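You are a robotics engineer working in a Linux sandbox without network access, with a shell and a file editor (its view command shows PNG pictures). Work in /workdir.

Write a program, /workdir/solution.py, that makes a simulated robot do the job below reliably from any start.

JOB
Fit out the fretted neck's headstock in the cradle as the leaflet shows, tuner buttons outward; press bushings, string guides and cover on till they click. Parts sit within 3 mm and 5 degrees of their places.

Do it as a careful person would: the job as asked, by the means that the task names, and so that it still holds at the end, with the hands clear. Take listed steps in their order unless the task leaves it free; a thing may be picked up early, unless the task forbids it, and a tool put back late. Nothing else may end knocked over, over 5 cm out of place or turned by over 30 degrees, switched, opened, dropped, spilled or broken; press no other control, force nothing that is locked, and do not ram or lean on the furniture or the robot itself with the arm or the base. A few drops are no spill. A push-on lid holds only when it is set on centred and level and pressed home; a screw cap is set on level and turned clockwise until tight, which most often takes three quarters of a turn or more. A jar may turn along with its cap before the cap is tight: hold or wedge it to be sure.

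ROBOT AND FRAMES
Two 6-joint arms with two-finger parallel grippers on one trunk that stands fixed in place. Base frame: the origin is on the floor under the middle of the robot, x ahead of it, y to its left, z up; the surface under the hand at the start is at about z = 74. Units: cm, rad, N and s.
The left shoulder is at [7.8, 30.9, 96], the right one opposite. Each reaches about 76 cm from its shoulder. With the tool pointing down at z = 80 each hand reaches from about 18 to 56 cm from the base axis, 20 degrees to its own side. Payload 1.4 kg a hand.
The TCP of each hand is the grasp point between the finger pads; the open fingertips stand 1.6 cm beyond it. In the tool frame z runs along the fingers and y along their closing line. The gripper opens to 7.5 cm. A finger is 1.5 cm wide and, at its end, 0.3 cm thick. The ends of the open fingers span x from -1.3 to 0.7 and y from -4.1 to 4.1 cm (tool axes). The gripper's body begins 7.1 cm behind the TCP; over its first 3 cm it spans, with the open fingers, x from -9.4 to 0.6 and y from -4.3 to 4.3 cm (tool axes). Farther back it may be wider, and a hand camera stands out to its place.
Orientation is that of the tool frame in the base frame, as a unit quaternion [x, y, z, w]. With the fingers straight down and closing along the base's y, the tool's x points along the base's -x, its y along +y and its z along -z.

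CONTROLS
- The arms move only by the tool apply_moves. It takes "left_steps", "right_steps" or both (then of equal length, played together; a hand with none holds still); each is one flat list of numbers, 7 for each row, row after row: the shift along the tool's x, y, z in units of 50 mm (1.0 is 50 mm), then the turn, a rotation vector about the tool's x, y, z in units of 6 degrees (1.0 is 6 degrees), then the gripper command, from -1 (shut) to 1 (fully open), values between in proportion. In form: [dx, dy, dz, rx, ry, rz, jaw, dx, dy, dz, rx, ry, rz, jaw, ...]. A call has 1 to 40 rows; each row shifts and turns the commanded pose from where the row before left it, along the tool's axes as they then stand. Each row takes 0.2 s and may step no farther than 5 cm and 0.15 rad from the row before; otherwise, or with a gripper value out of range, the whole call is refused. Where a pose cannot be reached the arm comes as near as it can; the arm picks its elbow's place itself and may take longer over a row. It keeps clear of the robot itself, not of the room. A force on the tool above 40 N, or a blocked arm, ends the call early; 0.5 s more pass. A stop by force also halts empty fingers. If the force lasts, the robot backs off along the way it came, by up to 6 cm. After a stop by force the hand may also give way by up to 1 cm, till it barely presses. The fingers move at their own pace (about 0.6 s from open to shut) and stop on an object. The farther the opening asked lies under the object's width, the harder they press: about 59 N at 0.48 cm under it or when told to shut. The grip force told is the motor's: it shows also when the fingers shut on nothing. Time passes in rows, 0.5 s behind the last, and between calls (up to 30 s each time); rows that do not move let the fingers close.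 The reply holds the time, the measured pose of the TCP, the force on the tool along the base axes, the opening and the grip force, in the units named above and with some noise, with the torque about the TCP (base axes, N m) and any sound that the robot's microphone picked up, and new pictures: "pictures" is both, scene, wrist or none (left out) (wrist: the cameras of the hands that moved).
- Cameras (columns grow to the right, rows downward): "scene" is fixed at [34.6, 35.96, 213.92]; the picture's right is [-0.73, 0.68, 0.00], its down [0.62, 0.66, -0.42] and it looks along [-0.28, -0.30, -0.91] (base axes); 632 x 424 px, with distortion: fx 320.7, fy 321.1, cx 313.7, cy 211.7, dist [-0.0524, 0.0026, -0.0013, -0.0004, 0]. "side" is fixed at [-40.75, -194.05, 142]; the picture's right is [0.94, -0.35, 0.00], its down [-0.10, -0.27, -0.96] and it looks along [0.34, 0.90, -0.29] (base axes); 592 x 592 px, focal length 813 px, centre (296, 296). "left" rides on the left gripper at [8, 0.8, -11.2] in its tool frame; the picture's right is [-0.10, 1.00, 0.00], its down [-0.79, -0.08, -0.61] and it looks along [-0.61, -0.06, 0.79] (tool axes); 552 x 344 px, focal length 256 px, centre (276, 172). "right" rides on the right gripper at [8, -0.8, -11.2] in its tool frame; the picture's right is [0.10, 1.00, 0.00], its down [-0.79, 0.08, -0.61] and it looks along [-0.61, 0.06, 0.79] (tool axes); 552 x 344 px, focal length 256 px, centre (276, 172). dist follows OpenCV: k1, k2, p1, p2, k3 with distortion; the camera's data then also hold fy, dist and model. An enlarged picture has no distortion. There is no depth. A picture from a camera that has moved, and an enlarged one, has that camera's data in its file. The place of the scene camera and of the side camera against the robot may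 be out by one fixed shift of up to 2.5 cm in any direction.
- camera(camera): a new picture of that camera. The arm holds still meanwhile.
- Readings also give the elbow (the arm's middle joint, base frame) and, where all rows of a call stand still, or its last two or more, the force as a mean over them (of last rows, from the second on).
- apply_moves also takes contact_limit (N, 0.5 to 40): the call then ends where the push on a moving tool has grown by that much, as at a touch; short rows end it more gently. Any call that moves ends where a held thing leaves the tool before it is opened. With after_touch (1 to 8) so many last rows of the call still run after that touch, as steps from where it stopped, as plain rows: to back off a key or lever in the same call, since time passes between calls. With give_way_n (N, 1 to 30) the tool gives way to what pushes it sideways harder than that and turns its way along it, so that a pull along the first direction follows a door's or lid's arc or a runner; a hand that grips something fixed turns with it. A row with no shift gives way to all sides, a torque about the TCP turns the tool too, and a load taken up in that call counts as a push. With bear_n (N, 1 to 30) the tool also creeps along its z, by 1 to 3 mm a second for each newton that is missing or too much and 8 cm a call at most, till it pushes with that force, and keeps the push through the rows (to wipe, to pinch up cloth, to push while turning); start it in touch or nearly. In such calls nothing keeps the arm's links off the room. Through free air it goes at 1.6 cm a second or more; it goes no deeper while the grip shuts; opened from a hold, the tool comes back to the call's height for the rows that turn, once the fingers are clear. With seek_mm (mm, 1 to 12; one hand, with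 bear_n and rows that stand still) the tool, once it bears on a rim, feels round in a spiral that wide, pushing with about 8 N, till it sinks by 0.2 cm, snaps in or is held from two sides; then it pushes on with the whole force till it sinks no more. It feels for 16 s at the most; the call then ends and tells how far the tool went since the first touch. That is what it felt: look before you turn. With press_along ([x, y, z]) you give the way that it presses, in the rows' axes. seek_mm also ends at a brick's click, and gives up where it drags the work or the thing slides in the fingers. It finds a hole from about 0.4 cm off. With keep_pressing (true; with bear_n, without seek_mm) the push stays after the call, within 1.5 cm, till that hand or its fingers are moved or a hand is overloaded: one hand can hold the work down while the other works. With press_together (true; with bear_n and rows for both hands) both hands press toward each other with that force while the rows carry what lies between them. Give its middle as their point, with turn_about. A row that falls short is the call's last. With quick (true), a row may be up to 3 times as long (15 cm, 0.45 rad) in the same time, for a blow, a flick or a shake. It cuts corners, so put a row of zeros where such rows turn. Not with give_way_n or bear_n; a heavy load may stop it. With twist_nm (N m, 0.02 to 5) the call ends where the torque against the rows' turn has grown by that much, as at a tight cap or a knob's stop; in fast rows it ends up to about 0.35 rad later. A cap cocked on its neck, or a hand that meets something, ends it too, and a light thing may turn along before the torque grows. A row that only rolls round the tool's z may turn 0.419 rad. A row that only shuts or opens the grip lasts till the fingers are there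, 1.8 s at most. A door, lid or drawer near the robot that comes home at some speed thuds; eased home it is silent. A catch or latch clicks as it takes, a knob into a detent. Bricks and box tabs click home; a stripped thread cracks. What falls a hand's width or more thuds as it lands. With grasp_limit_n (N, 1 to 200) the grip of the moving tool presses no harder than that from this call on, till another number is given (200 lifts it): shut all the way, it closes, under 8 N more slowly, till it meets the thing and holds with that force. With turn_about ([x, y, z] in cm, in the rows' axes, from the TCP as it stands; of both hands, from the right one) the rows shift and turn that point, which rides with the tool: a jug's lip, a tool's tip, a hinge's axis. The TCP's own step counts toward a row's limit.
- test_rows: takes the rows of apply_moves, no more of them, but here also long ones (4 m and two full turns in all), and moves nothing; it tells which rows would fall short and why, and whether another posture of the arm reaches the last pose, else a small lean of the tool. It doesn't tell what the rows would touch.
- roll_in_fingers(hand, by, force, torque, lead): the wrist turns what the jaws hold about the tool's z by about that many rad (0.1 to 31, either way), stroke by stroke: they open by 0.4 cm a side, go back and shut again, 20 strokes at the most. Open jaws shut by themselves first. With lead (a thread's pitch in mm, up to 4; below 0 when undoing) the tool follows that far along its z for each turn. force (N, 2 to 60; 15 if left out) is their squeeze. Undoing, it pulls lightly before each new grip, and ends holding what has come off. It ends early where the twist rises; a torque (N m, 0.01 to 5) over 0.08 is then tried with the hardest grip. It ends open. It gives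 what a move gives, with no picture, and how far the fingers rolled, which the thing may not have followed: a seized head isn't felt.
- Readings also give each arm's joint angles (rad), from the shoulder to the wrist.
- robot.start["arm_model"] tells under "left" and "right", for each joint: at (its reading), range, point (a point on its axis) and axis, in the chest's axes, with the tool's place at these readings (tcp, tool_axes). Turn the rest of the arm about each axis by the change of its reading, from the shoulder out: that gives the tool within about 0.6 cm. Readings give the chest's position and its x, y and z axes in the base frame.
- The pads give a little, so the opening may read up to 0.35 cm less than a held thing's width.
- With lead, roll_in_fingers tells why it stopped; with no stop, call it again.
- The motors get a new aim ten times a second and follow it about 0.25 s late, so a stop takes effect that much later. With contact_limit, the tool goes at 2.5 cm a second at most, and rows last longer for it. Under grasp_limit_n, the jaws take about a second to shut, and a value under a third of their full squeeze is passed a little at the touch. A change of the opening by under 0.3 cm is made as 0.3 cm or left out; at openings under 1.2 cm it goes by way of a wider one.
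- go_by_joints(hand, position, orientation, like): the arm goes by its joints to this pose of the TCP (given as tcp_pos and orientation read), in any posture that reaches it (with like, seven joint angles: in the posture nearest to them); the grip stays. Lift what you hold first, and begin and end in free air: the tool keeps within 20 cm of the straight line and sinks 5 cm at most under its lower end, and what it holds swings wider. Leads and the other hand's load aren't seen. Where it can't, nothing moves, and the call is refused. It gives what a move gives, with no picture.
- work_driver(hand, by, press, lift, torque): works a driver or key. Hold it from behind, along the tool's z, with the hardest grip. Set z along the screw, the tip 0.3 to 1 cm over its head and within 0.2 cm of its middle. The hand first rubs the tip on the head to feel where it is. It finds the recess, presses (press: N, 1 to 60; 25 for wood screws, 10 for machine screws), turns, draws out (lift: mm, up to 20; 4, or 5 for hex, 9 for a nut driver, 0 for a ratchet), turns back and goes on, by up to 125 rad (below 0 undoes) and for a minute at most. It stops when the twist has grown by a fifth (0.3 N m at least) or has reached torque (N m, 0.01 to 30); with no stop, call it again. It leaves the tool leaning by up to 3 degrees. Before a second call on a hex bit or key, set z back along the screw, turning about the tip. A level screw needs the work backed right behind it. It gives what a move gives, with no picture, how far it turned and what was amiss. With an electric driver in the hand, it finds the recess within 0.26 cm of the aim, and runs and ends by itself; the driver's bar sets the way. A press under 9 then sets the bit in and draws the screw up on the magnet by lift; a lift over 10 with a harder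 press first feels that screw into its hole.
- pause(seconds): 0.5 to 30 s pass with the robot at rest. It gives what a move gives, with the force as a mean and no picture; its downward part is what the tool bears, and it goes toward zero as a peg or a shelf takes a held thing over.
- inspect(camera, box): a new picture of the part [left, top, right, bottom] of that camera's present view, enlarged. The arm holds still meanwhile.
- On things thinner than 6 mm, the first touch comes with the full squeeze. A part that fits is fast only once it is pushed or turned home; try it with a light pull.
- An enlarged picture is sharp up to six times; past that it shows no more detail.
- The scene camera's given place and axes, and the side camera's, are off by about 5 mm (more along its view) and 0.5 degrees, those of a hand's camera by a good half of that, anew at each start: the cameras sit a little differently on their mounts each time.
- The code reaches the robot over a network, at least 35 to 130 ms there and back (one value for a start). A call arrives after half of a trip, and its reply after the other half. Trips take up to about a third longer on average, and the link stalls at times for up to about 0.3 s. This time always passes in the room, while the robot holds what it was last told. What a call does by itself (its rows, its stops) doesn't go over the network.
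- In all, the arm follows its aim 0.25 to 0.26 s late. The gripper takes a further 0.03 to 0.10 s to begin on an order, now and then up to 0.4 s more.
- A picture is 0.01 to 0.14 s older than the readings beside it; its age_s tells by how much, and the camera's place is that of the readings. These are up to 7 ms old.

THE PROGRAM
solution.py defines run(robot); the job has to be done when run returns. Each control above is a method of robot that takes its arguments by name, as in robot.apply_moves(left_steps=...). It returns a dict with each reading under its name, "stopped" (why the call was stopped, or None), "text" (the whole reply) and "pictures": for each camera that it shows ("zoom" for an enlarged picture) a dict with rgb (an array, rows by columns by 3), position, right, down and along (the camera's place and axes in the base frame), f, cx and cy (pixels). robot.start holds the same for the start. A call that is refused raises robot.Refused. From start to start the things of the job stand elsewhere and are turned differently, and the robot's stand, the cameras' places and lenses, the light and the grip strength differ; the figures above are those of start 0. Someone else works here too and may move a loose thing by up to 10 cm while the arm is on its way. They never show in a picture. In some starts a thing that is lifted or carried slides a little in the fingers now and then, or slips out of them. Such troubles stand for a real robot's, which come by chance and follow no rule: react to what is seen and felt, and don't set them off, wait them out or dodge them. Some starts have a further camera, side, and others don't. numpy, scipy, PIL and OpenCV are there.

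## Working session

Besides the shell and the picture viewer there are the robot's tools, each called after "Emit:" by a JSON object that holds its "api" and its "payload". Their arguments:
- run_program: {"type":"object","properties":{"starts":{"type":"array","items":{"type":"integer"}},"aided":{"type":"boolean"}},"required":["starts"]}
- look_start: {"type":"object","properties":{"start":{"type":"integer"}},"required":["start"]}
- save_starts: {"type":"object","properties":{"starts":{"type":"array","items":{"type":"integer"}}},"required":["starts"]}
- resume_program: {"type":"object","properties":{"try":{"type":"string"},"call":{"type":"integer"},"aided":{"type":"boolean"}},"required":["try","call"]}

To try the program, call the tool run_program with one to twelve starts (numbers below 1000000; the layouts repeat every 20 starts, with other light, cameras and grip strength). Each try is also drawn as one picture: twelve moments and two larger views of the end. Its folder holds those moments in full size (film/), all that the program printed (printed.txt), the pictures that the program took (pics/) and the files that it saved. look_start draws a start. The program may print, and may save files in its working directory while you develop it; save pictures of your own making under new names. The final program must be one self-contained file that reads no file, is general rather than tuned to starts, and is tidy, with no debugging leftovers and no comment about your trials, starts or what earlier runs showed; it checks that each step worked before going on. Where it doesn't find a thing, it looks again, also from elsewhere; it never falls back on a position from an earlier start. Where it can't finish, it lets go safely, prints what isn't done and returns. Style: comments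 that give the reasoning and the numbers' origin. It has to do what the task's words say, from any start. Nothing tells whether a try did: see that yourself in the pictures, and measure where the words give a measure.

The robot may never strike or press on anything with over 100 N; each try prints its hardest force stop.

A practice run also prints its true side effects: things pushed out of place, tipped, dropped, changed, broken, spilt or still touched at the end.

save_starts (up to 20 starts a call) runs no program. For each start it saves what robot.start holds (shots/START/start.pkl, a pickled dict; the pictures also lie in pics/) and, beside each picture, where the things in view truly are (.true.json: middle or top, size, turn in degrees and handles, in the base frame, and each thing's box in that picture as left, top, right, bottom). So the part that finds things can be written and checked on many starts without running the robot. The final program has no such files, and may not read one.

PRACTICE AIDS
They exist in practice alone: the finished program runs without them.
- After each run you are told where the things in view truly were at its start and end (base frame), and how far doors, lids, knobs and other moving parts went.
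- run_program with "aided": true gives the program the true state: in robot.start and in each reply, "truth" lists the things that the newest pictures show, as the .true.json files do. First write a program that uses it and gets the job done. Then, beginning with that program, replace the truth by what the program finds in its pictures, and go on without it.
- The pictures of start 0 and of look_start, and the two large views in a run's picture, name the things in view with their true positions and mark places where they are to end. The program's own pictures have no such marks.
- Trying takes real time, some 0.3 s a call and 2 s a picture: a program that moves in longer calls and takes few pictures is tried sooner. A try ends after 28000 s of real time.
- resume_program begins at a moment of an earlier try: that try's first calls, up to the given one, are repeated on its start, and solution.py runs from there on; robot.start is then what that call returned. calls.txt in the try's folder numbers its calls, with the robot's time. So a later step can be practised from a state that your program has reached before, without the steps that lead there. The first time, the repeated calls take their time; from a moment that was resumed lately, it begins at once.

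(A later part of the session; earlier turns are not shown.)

```bash
cd /workdir && cat src/1_maths.py src/4_arm.py
```

```text
"""Fit out a guitar headstock: machine heads, neck, bushings, string guides, cover and nut.

The fits leave about half a millimetre, while the arms' readings are out by a centimetre.  So the
program keeps a model of the bench, fits it to the edges in the hand cameras' pictures, and learns
the arms' errors along with the places of the things in one Kalman filter.  One hand works; the
other watches from the side, which gives the depth that a single camera lacks.

Units are cm, rad and N.  Poses are 4 x 4 matrices; a twist is (shift, rotation vector).
"""
import collections
import contextlib
import functools
import itertools
import re

import cv2
import numpy as np
from scipy.spatial import ConvexHull, cKDTree
from scipy.spatial.transform import Rotation

DEG = np.pi / 180
X, Y, UP = np.eye(3)
norm = np.linalg.norm


class Setback(Exception):
    """A step did not work; it can be tried again after a fresh look, at the given place if there is one."""

    def __init__(self, reason, place=None):
        super().__init__(reason)
        self.place = place


class Halt(Exception):
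    """An arm has met something, or has lost its load."""


# ------------------------------------------------------------------------------------ poses

def rot(vector):
    return cv2.Rodrigues(np.asarray(vector, float))[0]


def unrot(R):
    return cv2.Rodrigues(R)[0].ravel()


def pose(R, p):
    T = np.eye(4)
    T[:3, :3], T[:3, 3] = R, p
    return T


def at(x, y, z, yaw=0.0):
    return pose(rot([0, 0, yaw]), [x, y, z])


def twist(x):
    return pose(rot(x[3:]), x[:3])


def untwist(T):
    return np.concatenate([T[:3, 3], unrot(T[:3, :3])])


def inv(T):
    return pose(T[:3, :3].T, -T[:3, :3].T @ T[:3, 3])


def difference(A, B):
    """Shift and turn from A to B, along the axes of the frame they are given in."""
    return np.r_[B[:3, 3] - A[:3, 3], unrot(B[:3, :3] @ A[:3, :3].T)]


def apply(T, points):
    return np.asarray(points, float) @ T[:3, :3].T + T[:3, 3]


def raised(T, height):
    return pose(T[:3, :3], T[:3, 3] + height * UP)


def adjoint(T):
    """Matrix that carries a twist from the frame T into T's parent frame."""
    x, y, z = T[:3, 3]
    A = np.zeros((6, 6))
    A[:3, :3] = A[3:, 3:] = T[:3, :3]
    A[:3, 3:] = np.array([[0, -z, y], [z, 0, -x], [-y, x, 0]]) @ T[:3, :3]
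    return A


def unit(v):
    return v / max(norm(v), 1e-9)


def angle(a, b):
    return np.arccos(np.clip(unit(a) @ unit(b), -1, 1))


def bearing(v):
    return np.arctan2(v[1], v[0])


def swing(a, b):
    """Shortest rotation that takes direction a to direction b."""
    axis = np.cross(a, b)
    if norm(axis) < 1e-6:
        axis = np.cross(a, [1, 0, 0] if abs(unit(a)[0]) < 0.9 else [0, 1, 0])
    return rot(unit(axis) * angle(a, b))


def tool_axes(yaw, pitch):
    """Fingers down, leaning by pitch toward the heading yaw; the camera trails behind them."""
    return rot([0, 0, yaw]) @ rot([0, -pitch, 0]) @ np.diag([-1.0, 1.0, -1.0])


# ------------------------------------------------------------------------------------- arms

class Kinematics:
    """One arm's geometry, restated at a posture with the fingers straight down."""

    MOVING = [0, 1, 3, 4, 5, 6]                       # the third reading belongs to no joint
    NEUTRAL = np.array([0, 0, 90, 90, 90, 0]) * DEG

    def __init__(self, model, chest):
        take = lambda key: np.array(model[key], float)[self.MOVING]
        self.zero, self.limits, self.points = take('at'), take('range'), take('point') + chest
        self.axes = take('axis') / norm(take('axis'), axis=1)[:, None]
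        self.tool = pose(rot(unrot(np.array(model['tool_axes'], float).T.copy())), np.add(model['tcp'], chest))
        self.tool, self.axes, self.points = self.chain(self.NEUTRAL)
        self.zero = self.NEUTRAL
        # The last two axes meet in the wrist point; links in the arm's plane are complex numbers.
        wrist = np.r_[self.points[5, :2], self.points[4, 2]]
        self.wrist = apply(inv(self.tool), wrist)
        plane = [complex(p[0] - self.points[0, 0], p[2]) for p in (*self.points[1:4], wrist)]
        self.shoulder, self.links = plane[0], np.diff(plane)
        self.signs = np.sign([self.axes[0, 2], self.axes[4, 0], self.axes[5, 2]])

    def chain(self, q):
        """The tool's pose, and each joint's axis and a point on it."""
        R, p, axes, points = np.eye(3), np.zeros(3), [], []
        for axis, point, turned in zip(self.axes, self.points, q - self.zero):
            axes.append(R @ axis)
            points.append(R @ point + p)
            R = R @ rot(axis * turned)
            p = points[-1] - R @ point
        return pose(R, p) @ self.tool, np.array(axes), np.array(points)

    def forward(self, q):
        return self.chain(q)[0]

    def jacobian(self, q, point):
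        """Shift of a point carried by the tool, and the tool's turn, for each joint."""
        _, axes, points = self.chain(q)
        return np.vstack([np.cross(axes, point - points).T, axes.T])

    def solve(self, poses):
        """Joints for many poses at once (elbow up), and how nearly each stretches the arm straight."""
        wrist = poses[:, :3, :3] @ self.wrist + poses[:, :3, 3]
        dx, dy = (wrist[:, :2] - self.points[0, :2]).T
        heading = np.arctan2(dy, dx)
        E = Rotation.from_rotvec(-heading[:, None] * UP).as_matrix() @ poses[:, :3, :3] @ self.tool[:3, :3].T
        lean = np.arctan2(E[:, 0, 2], E[:, 2, 2])
        upper, fore, hand = self.links
        reach = np.hypot(dx, dy) + 1j * wrist[:, 2] - hand * np.exp(-1j * lean) - self.shoulder
        bend = (abs(upper) ** 2 + abs(reach) ** 2 - abs(fore) ** 2) / (2 * abs(upper) * abs(reach))
        elbow = abs(upper) * np.exp(1j * (np.angle(reach) + np.arccos(np.clip(bend, -1, 1))))
        first, second = np.angle(upper / elbow), np.angle(fore / (reach - elbow))
        turned = np.c_[self.signs[0] * heading, first, second - first, lean - second,
                       self.signs[1] * np.arcsin(np.clip(-E[:, 1, 2], -1, 1)),
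                       self.signs[2] * np.arctan2(E[:, 1, 0], E[:, 1, 1])]
        return self.NEUTRAL + turned, abs(reach) / (abs(upper) + abs(fore))

    def refine(self, T, q):
        for _ in range(3):
            now = self.forward(q)
            J = self.jacobian(q, now[:3, 3])
            q = q + np.linalg.solve(J.T @ J + 1e-6 * np.eye(6), J.T @ difference(now, T))
        return q


class Arm:
    """Moves one soft arm, and knows where its hand truly is as well as the filter does."""

    OPEN = 7.5
    STIFFNESS = np.array([75, 75, 75, 20, 10, 10]) * 100.0        # N cm per rad, from pressing on a board
    FRICTION = np.array([8, 26, 14, 16, 16, 14]) / 1000           # how far each joint trails its command
    # The readings' errors, six numbers each: a joint's zero; its play, taken up against the friction;
    # its give under weight; its play, taken up by weight; a rest that changes as the joint turns;
    # then the twists of the camera on its mount and of the arm's foot.
    ZERO, DRAG, SAG, PLAY, REST, MOUNT, FOOT = (slice(i, i + 6) for i in range(0, 42, 6))
    USUAL = np.r_[np.zeros(6), np.array([-0.15, -0.1, -0.05, -0.05, -0.1, -0.05]) * DEG, np.zeros(30)]
    DOUBT = np.r_[np.array([0.8, 1.2, 1.2, 2.5, 2.5, 2.5,
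                            0.1, 0.07, 0.07, 0.1, 0.1, 0.1,
                            0, 0.1, 0.15, 0.3, 0.5, 0.5,
                            0, 0, 0, 0.15, 0.2, 0.2,
                            0.08, 0.08, 0.1, 0.15, 0.2, 0.2]) * DEG,
                  [0.2, 0.2, 0.45], [0.35 * DEG] * 3, [0.12] * 3, [0.15 * DEG] * 3]
    # The turn over which a rest is lost.  No weight takes up the first joint's play, so it floats in it.
    MEMORY = np.array([0.008, 0.2, 0.2, 0.2, 0.1, 0.1])

    def __init__(self, robot, side, belief):
        self.robot, self.side, self.belief = robot, side, belief
        start = robot.start
        self.kin = Kinematics(start['arm_model'][side], np.round(start['chest position']))
        self.foot = self.kin.points[0]
        self.errors, self.slot = self.USUAL.copy(), belief.add(self, np.diag(self.DOUBT ** 2))
        self.command = self.read_pose(start)
        self.aim = self.q = self.kin.refine(self.command, np.array(start[side + '_joint angles'])[self.kin.MOVING])
        picture = start['pictures'][side]
        self.mount = inv(self.command) @ self.camera_pose(picture)
        self.optics = np.array(picture['rgb'].shape[1::-1]), picture['f'], np.array([picture['cx'], picture['cy']])
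        self.centre, self.band = np.zeros(6), self.FRICTION      # a joint stays put while its lag is within these
        self.pulse, self.skew = np.full((2, 6), 1.3), np.zeros(6)
        self.opening, self.held, self.clicks, self.lost = self.OPEN, None, 0, False
        self.read(start)

    def read_pose(self, reply):
        return pose(Rotation.from_quat(reply[self.side + '_orientation']).as_matrix(), reply[self.side + '_tcp_pos'])

    @staticmethod
    def camera_pose(picture):
        return pose(rot(unrot(np.c_[picture['right'], picture['down'], picture['along']])), picture['position'])

    def read(self, reply):
        self.reply, self.fresh, self.width = reply, True, reply[self.side + '_width']
        # Joint angles come in ticks of 2 mrad, so they are bent to fit the TCP's pose, which is as
        # good as that in its turn and, at 0.1 mm, much finer in its place.
        q, told = np.array(reply[self.side + '_joint angles'])[self.kin.MOVING], self.read_pose(reply)
        weight = np.repeat([0.05, 1], 3)
        J = weight[:, None] * self.kin.jacobian(q, told[:3, 3])
        miss = weight * difference(self.kin.forward(q), told)
        self.arrive(q + np.linalg.solve(J.T @ J + np.eye(6), J.T @ miss) + self.skew, 0.02)

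    def read_picture(self, picture):
        """A picture tells where its camera was; the readings are shifted to agree with that on average."""
        q = self.kin.refine(self.camera_pose(picture) @ inv(self.mount), self.q)
        self.skew += 0.3 * self.fresh * np.clip(q - self.q, -0.003, 0.003)
        self.fresh = False
        self.arrive(q)

    def arrive(self, q, jolt=0.0):
        """The unexplained rest of each joint's error is forgotten as the joint turns, or by a jolt."""
        keep = np.ones(len(self.errors))
        keep[self.REST] = np.exp(-abs(q - self.q) / self.MEMORY - jolt)
        self.errors *= keep
        self.belief.fade(self.slot, keep, self.DOUBT)
        self.q = q
        self.correct(0)

    def correct(self, change):
        self.errors += change
        self.terms = self.error_terms(self.q, self.aim - self.q)
        self.true_q = self.q + (self.terms * self.errors[:30].reshape(5, 6)).sum(0)
        self.stand = at(*self.foot) @ twist(self.errors[self.FOOT]) @ at(*-self.foot)
        self.tool = self.stand @ self.kin.forward(self.true_q)
        self.lens = self.mount @ twist(self.errors[self.MOUNT])
        self.camera = self.tool @ self.lens

    def forget(self):
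        self.belief.fade(self.slot, np.zeros(len(self.errors)), self.DOUBT)
        self.correct(self.USUAL - self.errors)

    def error_terms(self, q, lag):
        """What each kind of joint error is multiplied by.  Weights are rough: only their trend counts."""
        T, axes, points = self.kin.chain(q)
        masses = [(1, 15.0, points[1:3].mean(0)), (2, 10.0, points[2:4].mean(0)), (3, 4.5, points[3:5].mean(0)),
                  (4, 4.0, points[5]), (5, 7.0, apply(T, [-4, 0, -11]))]
        torque = np.zeros(6)
        for last, weight, centre in masses:
            torque[:last + 1] += np.einsum('ij,ij->i', axes, np.cross(centre - points, -weight * UP))[:last + 1] / 100
        return np.array([np.ones(6), np.tanh(2 * (lag - self.centre) / self.FRICTION),
                         torque - [0, 8, 4, 0, 0, 0], np.tanh(torque / 0.05), np.ones(6)])

    @property
    def pose(self):
        return self.tool

    def sensitivity(self, camera=False):
        """Twist of the tool (or the camera) in the base frame for each number in the filter."""
        J = np.zeros((6, len(self.belief.P)))
        own = J[:, self.slot]
        own[:, :30] = np.tile(self.kin.jacobian(self.true_q, np.zeros(3)), 5) * self.terms.ravel()
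        own[:, self.FOOT] = adjoint(at(*self.foot))
        if camera:
            own[:, self.MOUNT] = adjoint(self.camera)
        return J

    def strain(self, poses, margin=0.1):
        """A cost for each tool pose that grows toward the arm's limits; infinite within the margin (rad)."""
        q, stretch = self.kin.solve(inv(self.stand) @ np.reshape(poses, (-1, 4, 4)))
        q = q - self.errors[self.ZERO]
        room = np.minimum(q - self.kin.limits[:, 0], self.kin.limits[:, 1] - q).min(1)
        cost = 3 * np.clip(0.35 - room, 0, 1) + 15 * np.clip(stretch - 0.9, 0, 1)
        cost += 0.5 * (q[:, 4] - np.pi / 2) ** 2 + 0.1 * q[:, 5] ** 2
        return np.where((room > margin) & (stretch < 0.99 - 0.15 * margin), cost, np.inf).reshape(np.shape(poses)[:-2])

    def joints_for(self, T):
        """The readings at which the hand is truly at this pose."""
        T = inv(self.stand) @ T
        q = self.kin.refine(T, self.kin.solve(T[None])[0][0])
        return q - (self.error_terms(q, self.centre) * self.errors[:30].reshape(5, 6)).sum(0)

    def rows(self, aims):
        """Rows that lead the commanded pose through these joint angles, within a row's limits."""
        rows, steps, command, last = [], [], self.command, self.aim
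        for aim in aims:
            whole = untwist(inv(command) @ self.kin.forward(aim))
            count = 1 + int(max(norm(whole[:3]) / 4.2, norm(whole[3:]) / 0.125))
            for between in np.linspace(last, aim, count + 1)[1:]:
                T = self.kin.forward(between)
                x = untwist(inv(command) @ T)
                rows.append([*(x[:3] / 5), *(x[3:] / (6 * DEG)), 2 * self.opening / self.OPEN - 1])
                steps.append((between, T))
                command = T
            last = aim
        return np.array(rows), steps

    def allows(self, aims):
        """Whether the robot finds these rows in reach and clear of itself."""
        rows = self.rows(aims)[0]
        if len(rows) > 40:
            return True
        return 'fall short' not in self.robot.test_rows(**{self.side + '_steps': rows.ravel().tolist()})['text']

    def rejoin(self):
        """Takes the measured pose for the commanded one; after a row that fell short, a move to it makes that true."""
        side, reply = self.side, self.reply
        self.command = self.read_pose(reply)
        self.aim = self.kin.refine(self.command, self.q)
        if self.lost:
            with contextlib.suppress(self.robot.Refused):
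                self.read(self.robot.go_by_joints(hand=side, position=reply[side + '_tcp_pos'],
                                                  orientation=reply[side + '_orientation'], like=reply[side + '_joint angles']))
                self.lost = False

    def send(self, aims, **options):
        if self.lost:
            self.rejoin()
        rows, steps = self.rows(aims)
        for i in range(0, len(rows), 40):
            reply = self.robot.apply_moves(**{self.side + '_steps': rows[i:i + 40].ravel().tolist()}, pictures='none', **options)
            self.aim, self.command = steps[i:i + 40][-1]
            self.clicks += len(re.findall('heard:.*(?:snap|click)', reply['text']))
            self.read(reply)
            if reply['stopped'] or 'out of reach' in reply['text']:
                self.lost = 'measured one' not in (reply['stopped'] or '')
                self.rejoin()
                raise Halt(f"the {self.side} arm: {reply['stopped']}") if reply['stopped'] else Setback(f'the {self.side} arm fell short')

    def keeps_up(self):
        """Whether the joints are where they were sent, but for friction.  If not, the command starts anew from the readings."""
        if (abs(self.aim - self.q - self.bias(self.q) - self.centre) < 2 * self.FRICTION + 0.03).all():
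            return True
        self.lost = True
        self.rejoin()
        return False

    def effort(self, q, force, point):
        """How far the command must lead each joint to push with this force at a point in the tool's frame."""
        return self.kin.jacobian(q, apply(self.kin.forward(q), point))[:3].T @ force / self.STIFFNESS

    def bias(self, q):
        """The lead that bears a held thing's weight."""
        if self.held is None or not self.held.kind.weight:
            return np.zeros(6)
        return self.effort(q, self.held.kind.weight * UP, apply(self.held.T, self.held.kind.balance))

    def follow(self, path, pace=1.0, free=True):
        """Takes the joints along a path, easing in and out, each led by its friction.

        It ends with the command amid the friction band, so that nothing creeps on.  A move through free
        air also shows how large the friction is at present."""
        path = np.vstack([self.q, path])
        poses = [self.kin.forward(q) for q in path]
        moves = [untwist(inv(a) @ b) for a, b in zip(poses, poses[1:])]
        length = np.r_[0, np.cumsum([max(norm(x[:3]) / 4, norm(x[3:]) / 0.11, 1e-6) for x in moves])]
        count = int(1.6 * length[-1] / pace) + 4
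        along = length[-1] * (1 - np.cos(np.pi * np.arange(1, count + 1) / count)) / 2
        stops = np.array([np.interp(along, length, joint) for joint in path.T]).T
        way, run, anchor, aims = np.zeros(6), np.zeros(6), self.q, []
        for i, q in enumerate(stops):
            coming = stops[min(i + 2, count - 1)] - anchor
            new = np.where(abs(coming) > 0.002, np.sign(coming), way)
            run = np.where(new == way, run, 0) + abs(q - anchor) * (abs(coming) > 0.002)
            way, anchor = new, np.where(abs(coming) > 0.002, q, anchor)
            aims.append(q + self.bias(q) + self.centre + way * self.band)
        load = self.bias(path[-1])
        self.send(aims + [aims[-1], aims[-1], path[-1] + load + self.centre])
        if not self.keeps_up():
            raise Halt(f'something holds the {self.side} arm back')
        if free:
            surplus = np.clip(aims[-1] - load - self.q - self.centre - way * self.band, -0.02, 0.02) * (run > 0.012)
            self.band = np.clip(self.band + 0.25 * way * surplus, 0.6 * self.FRICTION, 1.7 * self.FRICTION)
            self.centre = np.clip(self.centre + 0.25 * surplus, -self.FRICTION, self.FRICTION)

    def straight(self, start, end):
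        """Poses on a straight line, turning as the joints would, which keeps within their ranges."""
        x = untwist(inv(start) @ end)
        count = 2 + int(max(norm(x[:3]) / 2.5, norm(x[3:]) / 0.15))
        a, b = self.kin.solve(inv(self.stand) @ np.array([start, end]))[0]
        poses = [pose((self.stand @ self.kin.forward(q))[:3, :3], p)
                 for q, p in zip(np.linspace(a, b, count), np.linspace(start[:3, 3], end[:3, 3], count))]
        return poses[1:-1] + [end]

    def move(self, T, pace=1.0, within=0.3, free=True):
        """Goes straight to a true pose, and makes up what the friction left over."""
        self.follow([self.joints_for(P) for P in self.straight(self.tool, T)], pace, free)
        for _ in range(3 if free else 0):
            miss = untwist(inv(T) @ self.tool)
            if norm(miss[:3]) + 5 * norm(miss[3:]) < within:
                break
            self.follow([self.joints_for(T)])
        if free and norm(self.tool[:3, 3] - T[:3, 3]) > within + 0.7:
            raise Halt(f'something is in the way of the {self.side} hand')

    def motion(self, points):
        """How points in the tool's frame move for each joint's turn (n x 3 x 6)."""
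        return np.array([self.kin.jacobian(self.true_q, point)[:3] for point in apply(self.tool, points)])

    def correction(self, T, points):
        """Turns of the shoulder and the wrist that best bring these points to where they are with the tool at T."""
        J = self.motion(points).reshape(-1, 6) * [0, 1, 0, 1, 1, 1]
        miss = (apply(T, points) - apply(self.tool, points)).ravel()
        return np.linalg.solve(J.T @ J + 0.1 * np.eye(6), J.T @ miss)

    def toward(self, T):
        return self.joints_for(T) - self.joints_for(self.tool)

    def creep(self, wanted, points, within):
        """Makes the small turns that wanted() gives, till the points are within that many cm.  Returns whether it moved.

        A joint that is led steadily jumps by some 6 mrad; a command that passes its friction for a single
        row moves it by less.  How far it must pass is learned for each joint and direction."""
        motion, start, learned = self.motion(points), self.q, self.pulse.copy()
        for count in range(8):
            left, before = wanted(), self.q
            if norm(motion @ left, axis=1).mean() < within * (0.7 if count else 1):
                return count > 0
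            shares = norm(motion * left, axis=1).mean(0)
            active = shares >= min(0.5 * within, shares.max())
            each = (left > 0).astype(int), np.arange(6)
            rest = self.q + self.bias(self.q) + self.centre
            self.send([rest + active * np.sign(left) * (self.pulse[each] * self.band + 1.5 * np.minimum(abs(left), 0.015)), rest])
            if abs(self.q - start)[[0, 2]].max() > 0.012:         # idle joints give way: the hand touches something
                self.pulse = learned
                break
            done = (self.q - before) / np.where(active, left, 1)
            self.pulse[each] += active * np.select([done < 0.3, done < 0.6, done > 1.3], [0.15, 0.05, -0.2], 0)
            self.pulse = np.clip(self.pulse, 0.6, 3.5)
        return True

    def push(self, change, force, point, wiggle=0.0):
        """Turns the joints by this much, bearing down with up to that force if something resists.

        If it still resists, the wrist can circle by a few mrad (wiggle) to find the way in."""
        goal = self.q + change
        moving = np.sign(change) * (abs(change) > 0.001)
        edge = self.bias(goal) + self.centre + moving * self.band
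        lead = self.effort(goal, -force * UP, point)
        arrived = lambda: (goal - self.q) @ change < 0.2 * change @ change
        self.send(np.linspace(self.q, goal, 5)[[1, 2, 3, 4, 4]] + edge)
        for share in (0.3, 0.6, 1.0):
            if not arrived():
                self.send([goal + edge + share * lead] * 2)
        if wiggle and not arrived():
            middle = np.where([0, 0, 0, 1, 1, 0], self.q + self.bias(goal) + self.centre + lead, self.aim)
            phases = np.arange(1, 29) * 2 * np.pi / 7
            self.send([middle + (self.band + wiggle * np.sin(a / 8)) * [0, 0, 0, np.cos(a), np.sin(a), 0] for a in phases] + [middle])
        self.relax()

    def bear(self, force, point):
        """Presses straight down for a moment with a point of the tool that rests on something.

        It eases off in the same call: between calls the robot may drop a hard push, and its command with it."""
        lead = self.effort(self.q, -force * UP, point)
        rest = self.q + self.centre
        ramp = np.linspace(rest, rest + lead + np.clip(lead, -self.FRICTION, self.FRICTION), 4)
        self.send(ramp[[1, 2, 3, 3, 3, 3, 2, 1]])
        self.arrive(self.q, jolt=0.3)

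    def relax(self):
        """Brings the command back amid the friction band, where no joint is driven."""
        end = self.q + self.bias(self.q) + self.centre
        self.send(np.linspace(self.aim, end, 3 + int(abs(end - self.aim).max() / 0.06))[1:])
        self.keeps_up()

    def grip(self, opening, **options):
        self.opening = float(np.clip(opening, 0, self.OPEN))
        self.send([self.aim] * 3, **options)

    def fingers(self, T=None, width=None):
        T, width = self.tool if T is None else T, self.width if width is None else width
        return [(FINGERS[side], T @ at(0, side * width / 2, 0)) for side in (-1, 1)]

    def as_read(self, T):
        """About where the robot itself takes the tool to be when it is truly at T."""
        return self.kin.forward(self.kin.solve((inv(self.stand) @ T)[None])[0][0] - self.errors[self.ZERO])

    def balls(self, T):
        """Centres and radii of balls that cover the arm and the hand when the tool is at T."""
        _, axes, points = self.kin.chain(self.kin.solve((inv(self.stand) @ T)[None])[0][0])
        arm = [points[2], *np.linspace(points[2], points[3], 5)[1:], points[4] + 1.5 * self.kin.signs[1] * axes[4], points[5]]
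        hand = apply(T, [(-0.5, 0, -0.5), (-2, 0, -5), (-6.5, 0, -8), (-2, 0, -9), (2, 0, -12), (8, 0, -12)])
        return np.vstack([arm, hand]), np.array([5, 4, 4, 4, 4.2, 4.2, 4, 2.5 + self.width / 3, 5, 5.5, 5.5, 2.5, 3])
```

```bash
cd /workdir && cat src/5_scene.py
```

```text
# ------------------------------------------------------------------- what is known of the bench

class Belief:
    """The joint covariance of everything that is estimated; each member keeps its own mean."""

    def __init__(self):
        self.P, self.members = np.zeros((0, 0)), []

    def add(self, member, covariance):
        slot = slice(len(self.P), len(self.P) + len(covariance))
        self.P = np.pad(self.P, (0, len(covariance)))
        self.P[slot, slot] = covariance
        self.members.append(member)
        return slot

    def remove(self, member):
        start, stop = member.slot.start, member.slot.stop
        self.P = np.delete(np.delete(self.P, member.slot, 0), member.slot, 1)
        self.members.remove(member)
        for other in self.members:
            if other.slot.start >= stop:
                other.slot = slice(other.slot.start + start - stop, other.slot.stop + start - stop)

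    def fade(self, slot, keep, sigma):
        self.P[slot] *= keep[:, None]
        self.P[:, slot] *= keep
        self.P[slot, slot] += np.diag((1 - keep ** 2) * sigma ** 2)

    def fuse(self, state, information, pull):
        """Iterated Kalman update.  state() gives the measurement's offset and its sensitivity."""
        done = np.zeros(len(self.P))
        for _ in range(3):
            offset, A = state()
            gain = self.P @ A.T @ np.linalg.inv(np.eye(6) + information @ A @ self.P @ A.T)
            change = gain @ (information @ (offset + A @ done) + pull) - done
            for member in self.members:
                member.correct(change[member.slot])
            done += change
            if abs(A @ change).max() < 0.02:
                break
        self.P -= gain @ information @ A @ self.P
        self.P = (self.P + self.P.T) / 2


class Kind:
    """A sort of thing: its shape, point of balance and weight, how it can lie, and where fingers can take it.

    tilts: the turns (degrees about x and y) that lay it on a flat top, commonest first.
    turns: its symmetry about z; 0 if it is round.  support: the share of its edges that a picture must show."""

    def __init__(self, name, shape, balance=(0, 0, 0), tilts=(), holds=(), count=1, turns=1, weight=0.0, support=0.35):
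        self.name, self.shape, self.balance, self.weight = name, shape, np.array(balance, float), weight
        self.holds, self.count, self.turns, self.support = holds, count, turns, support
        self.rests = [self.set_down(rot(np.r_[tilt, 0] * DEG)) for tilt in tilts]

    def set_down(self, R):
        """The pose with these axes that stands on z = 0, with the point of balance over the origin."""
        return pose(R, np.r_[-(R @ self.balance)[:2], -(self.shape.corners @ R[2]).min()])


class Hold:
    """Where the pads meet a part: closing along an axis in its frame, or (axis None) any way across its z.

    depth: how far the fingertips reach below the point.  rounded: the axis about which the part is
    round there, so that the pads don't square it up.  rough: it may turn any way as they shut."""

    def __init__(self, point, axis, width, depth, cost=0.0, rounded=(0, 0, 0), rough=False):
        self.point, self.axis, self.width, self.depth, self.cost = np.array(point, float), axis, width, depth, cost
        self.rounded, self.rough = UP if axis is None else np.array(rounded), rough


TUNER = Kind('machine head', tuner_shape(), (0, 0.45, 0.8), [(0, 0), (0, 90), (0, -90), (90, 0), (-138, 0)], count=6,
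             holds=[Hold(2.9 * UP, None, 0.6, 0.7), Hold(0.65 * UP, X, 2.0, 0.35, cost=1.0)])
BUSHING = Kind('bushing', bushing_shape(), (0, 0, 0.82), [(0, 0), (0, 69), (0, 90), (0, 180)], count=6, turns=0,
               holds=[Hold(0.9 * UP, None, 1.5, 0.38), Hold(0.6 * UP, UP, 1.2, 0.35, cost=2.0)])
# A guide mirrors what is round it, so that much of its outline never shows.
GUIDE = Kind('string guide', guide_shape(), (0, 0, 1.24), [(0, 90), (0, 69), (0, 180)], count=2, turns=0, support=0.22,
             holds=[Hold(1.3 * UP, None, 1.2, 0.35), Hold(0.86 * UP, UP, 1.7, 0.35, cost=2.0)])
COVER = Kind('cover', cover_shape(), (0, 0, 0.8), [(0, 0), (180, 0), (90, 0)], turns=2,
             holds=[Hold(0.92 * UP, Y, 1.9, 0.33), Hold(0.92 * UP, X, 3.4, 0.22, cost=0.5, rounded=UP),
                    Hold(0.6 * UP, UP, 1.2, 0.35, cost=1.0)])
NUT = Kind('nut', nut_shape(), (0, 0, 0.57), [(0, 0), (0, 90), (0, 180)], turns=2,
           holds=[Hold(0.85 * UP, X, 0.6, 0.25), Hold(0.85 * UP, Y, 4.3, 0.25, cost=1.0), Hold(0.57 * UP, UP, 1.15, 0.2, cost=0.5)])
PARTS = [TUNER, BUSHING, GUIDE, COVER, NUT]
CRADLE, BLOCK = Kind('cradle', cradle_shape()), Kind('block', block_shape())
# A hand that leans outward on the neck's round back reaches farther, and keeps its wrist off the sill.
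NECK = Kind('neck', neck_shape(), (-26.3, 0, 1.4), weight=4.0,
            holds=[Hold((-26.3, 0, 2), rot(-15 * DEG * X) @ Y, 4.8, 0.95, rounded=X),
                   Hold((-26.3, 0, 2), Y, 4.75, 1.35, cost=4.5, rounded=X)])


def scatter(T, middle, sigmas):
    """Covariance of a thing's twist, from sigmas along and about the axes of the frame that T is given in."""
    A = adjoint(pose(T[:3, :3].T, middle))
    return (A * np.square(sigmas)) @ A.T


def doubt(T, middle, sideways, height, tilt, turn):
    return scatter(T, middle, [sideways, sideways, height, tilt, tilt, turn])


class Thing:
    """A thing on the bench, in a hand or fitted to another thing; T is in its holder's frame, if it has one."""

    def __init__(self, belief, kind, T, covariance):
        self.belief, self.kind, self.shape = belief, kind, kind.shape
        self.slot = belief.add(self, covariance)
        self.hold = None
        self.put(T, covariance)

    def put(self, T, covariance, holder=None):
        self.T, self.holder = T, holder
        self.belief.P[self.slot] = self.belief.P[:, self.slot] = 0
        self.loosen(covariance)

    def loosen(self, covariance):
        if not self.kind.turns:                       # spin about a round thing's axis means nothing
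            covariance = covariance * np.outer(*[np.arange(6) < 5] * 2)
        self.belief.P[self.slot, self.slot] += covariance

    def correct(self, change):
        self.T = self.T @ twist(change)

    @property
    def pose(self):
        return self.holder.pose @ self.T if self.holder else self.T

    @property
    def place(self):
        return apply(self.pose, self.kind.balance)

    def sensitivity(self):
        J = self.holder.sensitivity() if self.holder else np.zeros((6, len(self.belief.P)))
        J[:, self.slot] = adjoint(self.pose)
        return J


class Fingers:
    """A hand's two fingers, as something to be measured in a picture."""

    def __init__(self, arm):
        self.holder, self.sensitivity = arm, arm.sensitivity
        pair = arm.fingers(np.eye(4))
        self.shape = Shape([Solid(apply(T, s.corners)) for shape, T in pair for s in shape.solids],
                           [apply(T, shape.corners[shape.creases]) for shape, T in pair])
        self.kind = Kind('fingers', self.shape)

    @property
    def pose(self):
        return self.holder.tool


class Scene:
    """The arms, the things found so far, and the means to look at them and to move among them."""

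    def __init__(self, robot):
        self.robot, self.belief = robot, Belief()
        self.arms = [Arm(robot, side, self.belief) for side in ('left', 'right')]
        self.cradle = self.block = self.neck = None
        self.berth = None                             # where the neck last lay on the bench
        self.parts = []

    @property
    def things(self):
        return [t for t in (self.cradle, self.block, self.neck) if t] + self.parts

    def other(self, arm):
        return self.arms[arm is self.arms[0]]

    @property
    def free_arms(self):
        return [arm for arm in self.arms if not arm.held]

    def add(self, kind, T, covariance):
        self.parts.append(Thing(self.belief, kind, T, covariance))
        return self.parts[-1]

    def lose(self, thing):
        """A small part that is not where it was is forgotten; the neck will be sought near its last place."""
        thing.put(thing.pose, np.zeros((6, 6)))
        if thing is not self.neck:
            self.parts.remove(thing)
            self.belief.remove(thing)

    def forget(self):
        """Drops all that was found and learned, since a false find spoils the rest."""
        for thing in self.things:
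            self.belief.remove(thing)
        self.cradle = self.block = self.neck = None
        self.parts = []
        for arm in self.arms:
            arm.forget()

    def floor(self, point):
        """Height of the top that a loose part at this place lies on."""
        height = BENCH_Z
        for thing in filter(None, (self.cradle, self.block, self.neck)):
            x, y, _ = apply(inv(thing.pose), point)
            if thing.kind is BLOCK and abs(x) < BLOCK_HALF_X and abs(y) < BLOCK_HALF_Y:
                height = max(height, BENCH_Z + BLOCK_TOP)
            if thing.kind is CRADLE and -BOARD_LENGTH < x - BOARD_END < 0 and abs(y) < BOARD_HALF:
                height = max(height, BENCH_Z + (PLATE_TOP if PLATE_BACK < x < PLATE_FRONT else BOARD_TOP))
            if thing.kind is NECK and thing.holder not in self.arms and thing.shape.solids[0].distance(np.array([[x, y, 0.5]]))[0] < 0:
                height = max(height, thing.pose[2, 3] + HEAD_TOP)
        return height

    # --- looking

    def picture(self, arm, point, radius):
        """An enlarged picture that shows at least this radius round the point."""
        size, f, centre = arm.optics
        seen = apply(inv(arm.camera), point)
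        half = size / 2 * np.clip(2 * radius * f / max(seen[2], 1) / size[1], 1 / 6, 1)
        middle = np.clip(seen[:2] / max(seen[2], 1) * f + centre, half, size - half)
        if half[0] > 0.48 * size[0]:
            picture = self.robot.camera(camera=arm.side)['pictures'][arm.side]
        else:
            picture = self.robot.inspect(camera=arm.side, box=np.r_[middle - half, middle + half].tolist())['pictures']['zoom']
        arm.read_picture(picture)
        view = View(picture)
        view.arm = arm
        return view

    def screens(self, view, thing=None):
        """What may stand between the camera and a thing."""
        back, found = inv(view.arm.camera), [(TRUNK, np.eye(4), 0.0)]
        for other in self.things:
            if other is not thing:
                found.append((other.shape, other.pose, 0.02 if other in self.parts else -0.04))
        for arm in self.arms:
            if not (isinstance(thing, Fingers) and thing.holder is arm):
                near = arm is view.arm or arm is getattr(thing, 'holder', None)
                found += [(shape, T, 0.05 if near else 0.15) for shape, T in arm.fingers()]
            found.append((GRIPPER if arm is view.arm else HAND_BODY, arm.tool, 0.0))
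        kept = []
        for shape, T, margin in found:
            middle = apply(back @ T, shape.middle)
            beside = abs(view.project(middle) - view.size / 2) - view.size / 2
            if middle[2] < 2 * shape.radius or beside.max() < 2 * shape.radius * view.f / middle[2]:
                kept.append((shape, back @ T, margin))
        return kept

    def relation(self, view, thing):
        """A thing's pose in the camera's frame, and how its twist there depends on the filter's numbers."""
        A = adjoint(inv(thing.pose)) @ (thing.sensitivity() - view.arm.sensitivity(camera=True))
        return inv(view.arm.camera) @ thing.pose, A

    def fit(self, view, thing):
        T, A = self.relation(view, thing)
        return Fit(view, thing.shape, T, A @ self.belief.P @ A.T, self.screens(view, thing))

    def shown(self, view, shape, T, skip=None):
        """The share of a shape that lies within the picture with nothing before it."""
        points = apply(inv(view.arm.camera) @ T, shape.skin[::3])
        seen = view.inside(view.project(points))
        for other, P, margin in self.screens(view, skip):
            back = inv(P)
            for solid in other.solids:
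                seen &= ~solid.hides(apply(back, points), back[:3, 3], min(margin, 0) - 0.1)
        return seen.mean()

    def accept(self, view, thing, fit):
        def state():
            T, A = self.relation(view, thing)
            return untwist(inv(T) @ fit.T), A
        slack = fit.slack
        # A hand's camera sees its load alike each time, so that errors in distance would never average out.
        if thing is view.arm.held and fit.ray @ (fit.covariance - 2 * slack) @ fit.ray < 0:
            slack = slack + 4 * np.outer(fit.ray, fit.ray)
        soften = np.linalg.inv(np.eye(6) + fit.information @ slack)
        self.belief.fuse(state, soften @ fit.information, soften @ fit.pull)

    def measure(self, view, thing):
        """Updates the filter from a thing's edges.  None if it is out of view, else whether it was there."""
        fit = self.fit(view, thing)
        if fit.count < (12 if thing.holder in self.arms else 20):
            return None
        if fit.support < thing.kind.support or fit.surprise > 6:
            return False
        self.accept(view, thing, fit)
        return True

    # --- keeping clear

    def apart(self, arm, T):
        """Room to the other arm, beyond the 1.3 cm or so that the robot insists on."""
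        (centres, radii), (others, other_radii) = arm.balls(T), self.other(arm).balls(self.other(arm).tool)
        return (norm(centres[:, None] - others, axis=2) - radii[:, None] - other_radii).min() - 1.3

    def room(self, arm, T, width, skip=(), limit=1.2, planning=False):
        """Least room round the hand at T, negative in a collision.  Plans leave out its load and the other arm."""
        centres, radii = arm.balls(T)
        bodies = arm.fingers(T, width) + [(HAND_BODY, T)]
        spare = 0.0 if planning else 0.7              # the trunk's and the room's own allowances serve on the way
        if not planning:
            limit = min(limit, self.apart(arm, T))
            bodies += [(arm.held.shape, T @ arm.held.T)] if arm.held else []
        shy = apply(arm.as_read(T), TRUNK_SHY)
        for solid in TRUNK.solids:
            nearest = np.clip(shy, solid.corners.min(0), solid.corners.max(0))
            limit = min(limit, (norm(shy - nearest, axis=1) - TRUNK_GAPS).min() + spare)
        obstacles = [(t.shape, t.pose) for t in self.things if t.holder is not arm and t not in skip]
        if self.cradle:
            local = apply(inv(self.cradle.T), centres[:7])
            limit = min(limit, *((solid.distance(local) - radii[:7] + 0.5 + spare).min() for solid in ROOM.solids))
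            limit = min(gap(shape, P, ROOM, self.cradle.T, limit - spare) + spare for shape, P in bodies)
        for shape, P in bodies:
            limit = min(limit, apply(P, shape.corners)[:, 2].min() - BENCH_Z + 0.15)
            for obstacle in obstacles:
                if limit < -0.5:
                    return limit
                limit = gap(shape, P, *obstacle, limit)
        return limit

    def ways(self, arm, start, goal):
        """Lists of stops between two poses: straight, over the top, round a corner, or drawn in toward the shoulder."""
        def exits(P):
            inward = at(*-6 * unit((P[:3, 3] - arm.foot) * [1, 1, 0]))
            return [[raised(P, up)] + [inward @ raised(P, up)] * drawn for up, drawn in ((3, 1), (8, 0), (7, 1), (3, 0), (0, 1), (0, 0))]
        yield []
        tops = [[raised(P, max(start[2, 3], goal[2, 3]) + over - P[2, 3]) for P in (start, goal)] for over in (0, 1.5, 3.5, 7, 13)]
        yield from tops
        for (a, b), axis in itertools.product(tops[1:3], (X, Y)):
            yield [a, pose(b[:3, :3], b[:3, 3] + axis * (a - b)[:3, 3]), b]
        for between in ([], [self.ready(arm)]):
            for out, back in itertools.product(exits(start), exits(goal)):
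                yield out + between + back[::-1]

    def route(self, arm, goal, leeway):
        """Legs (lists of poses) that bring the hand to the goal with this much room round it, or None."""
        if self.apart(arm, goal) < 1.5:
            return None
        ends, known = [(P[:2, 3], min(0.5, self.room(arm, P, arm.width)) - 0.1) for P in (arm.tool, goal)], {}

        def clear(P):                                 # less will do only right by a tight end
            return self.room(arm, P, arm.width) >= min(leeway, *(room + 0.5 * norm(P[:2, 3] - end) for end, room in ends))

        def leg(a, b):
            key = a.tobytes() + b.tobytes()
            if key not in known:
                poses = arm.straight(a, b)
                known[key] = np.isfinite(arm.strain(poses, margin=0.01)).all() and all(map(clear, poses)) and poses
            return known[key]
        refusals = 0
        for stops in self.ways(arm, arm.tool, goal):
            stops = [arm.tool, *stops, goal]
            pairs = [(a, b) for a, b in zip(stops, stops[1:]) if abs(a - b).max() > 0.01]
            if refusals < 6 and all(leg(a, b) for a, b in pairs):
                legs = [leg(a, b) for a, b in pairs]
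                if not legs or arm.allows([arm.joints_for(P) for P in sum(legs, [])[::-2][::-1]]):
                    return legs
                refusals += 1
        return None

    def ready(self, arm, outward=0.0):
        """A pose high in front of the shoulder, swung away from the other arm by that angle."""
        heading = outward * np.sign(arm.foot[1])
        return pose(tool_axes(heading, 10 * DEG), np.r_[arm.foot[:2], 97] + 27 * np.array([np.cos(heading), np.sin(heading), 0]))

    def park(self, arm):
        """Swings an empty arm out to its own side, away from the work, if it can."""
        goal = self.ready(arm, 40 * DEG)
        if not arm.held and norm(arm.tool[:3, 3] - goal[:3, 3]) > 5:
            self.reach(arm, goal)

    def travel(self, arm, goal, within=0.6):
        if not self.reach(arm, goal):
            self.park(self.other(arm))
            if not (self.reach(arm, goal) or self.reach(arm, goal, 0.7)):
                raise Setback(f'no clear way for the {arm.side} arm')
        if norm(arm.tool[:3, 3] - goal[:3, 3]) > within:
            arm.move(goal, within=within)

    def reach(self, arm, goal, leeway=1.2):
        """Goes to the goal by a clear route.  False if there is none, or if the robot would not go all the way."""
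        legs = self.route(arm, goal, leeway)
        pace = 1.0 if arm.held is None else 0.3 if arm.held is self.neck else 0.7
        with contextlib.suppress(Setback):
            for leg in legs or []:
                arm.follow([arm.joints_for(P) for P in leg], pace)
            return legs is not None
        return False

    def viewpoints(self, arm, point, distances, pitches=range(-25, 56, 10), yaws=range(-80, 81, 16)):
        """Tool poses from which the point shows above the fingers, and what each costs the arm."""
        sight = arm.lens[:3, :3] @ unit(np.array([0, -0.42, 1]))
        heading = bearing(point - arm.foot)
        axes = [tool_axes(heading + y * DEG, p * DEG) for y in yaws for p in pitches]
        poses = np.array([pose(R, point - R @ (arm.lens[:3, 3] + d * sight)) for R in axes for d in distances])
        blind = TRUNK.solids[0].hides((poses @ arm.lens)[:, :3, 3], point, 1.0)
        return poses, arm.strain(poses) + np.where(blind | (poses[:, 2, 3] < BENCH_Z + 7), np.inf, 0)

    def go_best(self, choices, make_way=True):
        """Goes to the cheapest of (arm, poses, costs) that is clear and can be reached; returns that arm."""
        ranked = sorted(((c, i, j) for i, (_, _, costs) in enumerate(choices) for j, c in enumerate(costs) if np.isfinite(c)))
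        for attempt in range(2):
            tried = 0
            for _, i, j in ranked[:150]:
                arm, goal = choices[i][0], choices[i][1][j]
                # The other hand may yet go up or down by 3 cm.
                if tried < 4 and self.apart(arm, goal) > 3 and self.room(arm, goal, arm.width) > 1.1:
                    tried += 1
                    if self.reach(arm, goal):
                        return arm
            for arm, _, _ in choices:
                if attempt == 0 and make_way:
                    self.park(self.other(arm))
        raise Setback('no place to look from')

    def face(self, point, arms, distance=28.0, slope=30 * DEG, heading=None, make_way=True):
        """Brings a camera to about that distance, angle off the vertical and heading from the point.  Returns its arm."""
        choices = []
        for arm in arms:
            poses, costs = self.viewpoints(arm, point, distance * np.array([0.85, 1, 1.2, 1.45]))
            rays = point - (poses @ arm.lens)[:, :3, 3]
            costs = costs + 4 * abs(np.arccos(-rays[:, 2] / norm(rays, axis=1)) - slope)
            costs += 2 * abs(np.log(norm(rays, axis=1) / distance)) + 0.01 * norm(poses[:, :3, 3] - arm.tool[:3, 3], axis=1)
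            if heading is not None:
                costs += 1 - np.cos(bearing(rays.T) - heading)
            choices.append((arm, poses, costs))
        return self.go_best(choices, make_way)

    def look_at(self, point, radius, *how, **options):
        return self.picture(self.face(point, *how, **options), point, radius)

    def in_sight(self, arm, point):
        """Whether a point shows well within a hand's picture, above its fingers."""
        x, y, z = apply(inv(arm.camera), point)
        return 12 < z < 50 and abs(x) < 0.8 * z and -0.55 * z < y < -0.05 * z

    def watching(self, arm, point, radius):
        """A picture of the point, from where the hand is if that will do."""
        if self.in_sight(arm, point):
            return self.picture(arm, point, radius)
        return self.look_at(point, radius, [arm], 32, 40 * DEG, make_way=False)
```

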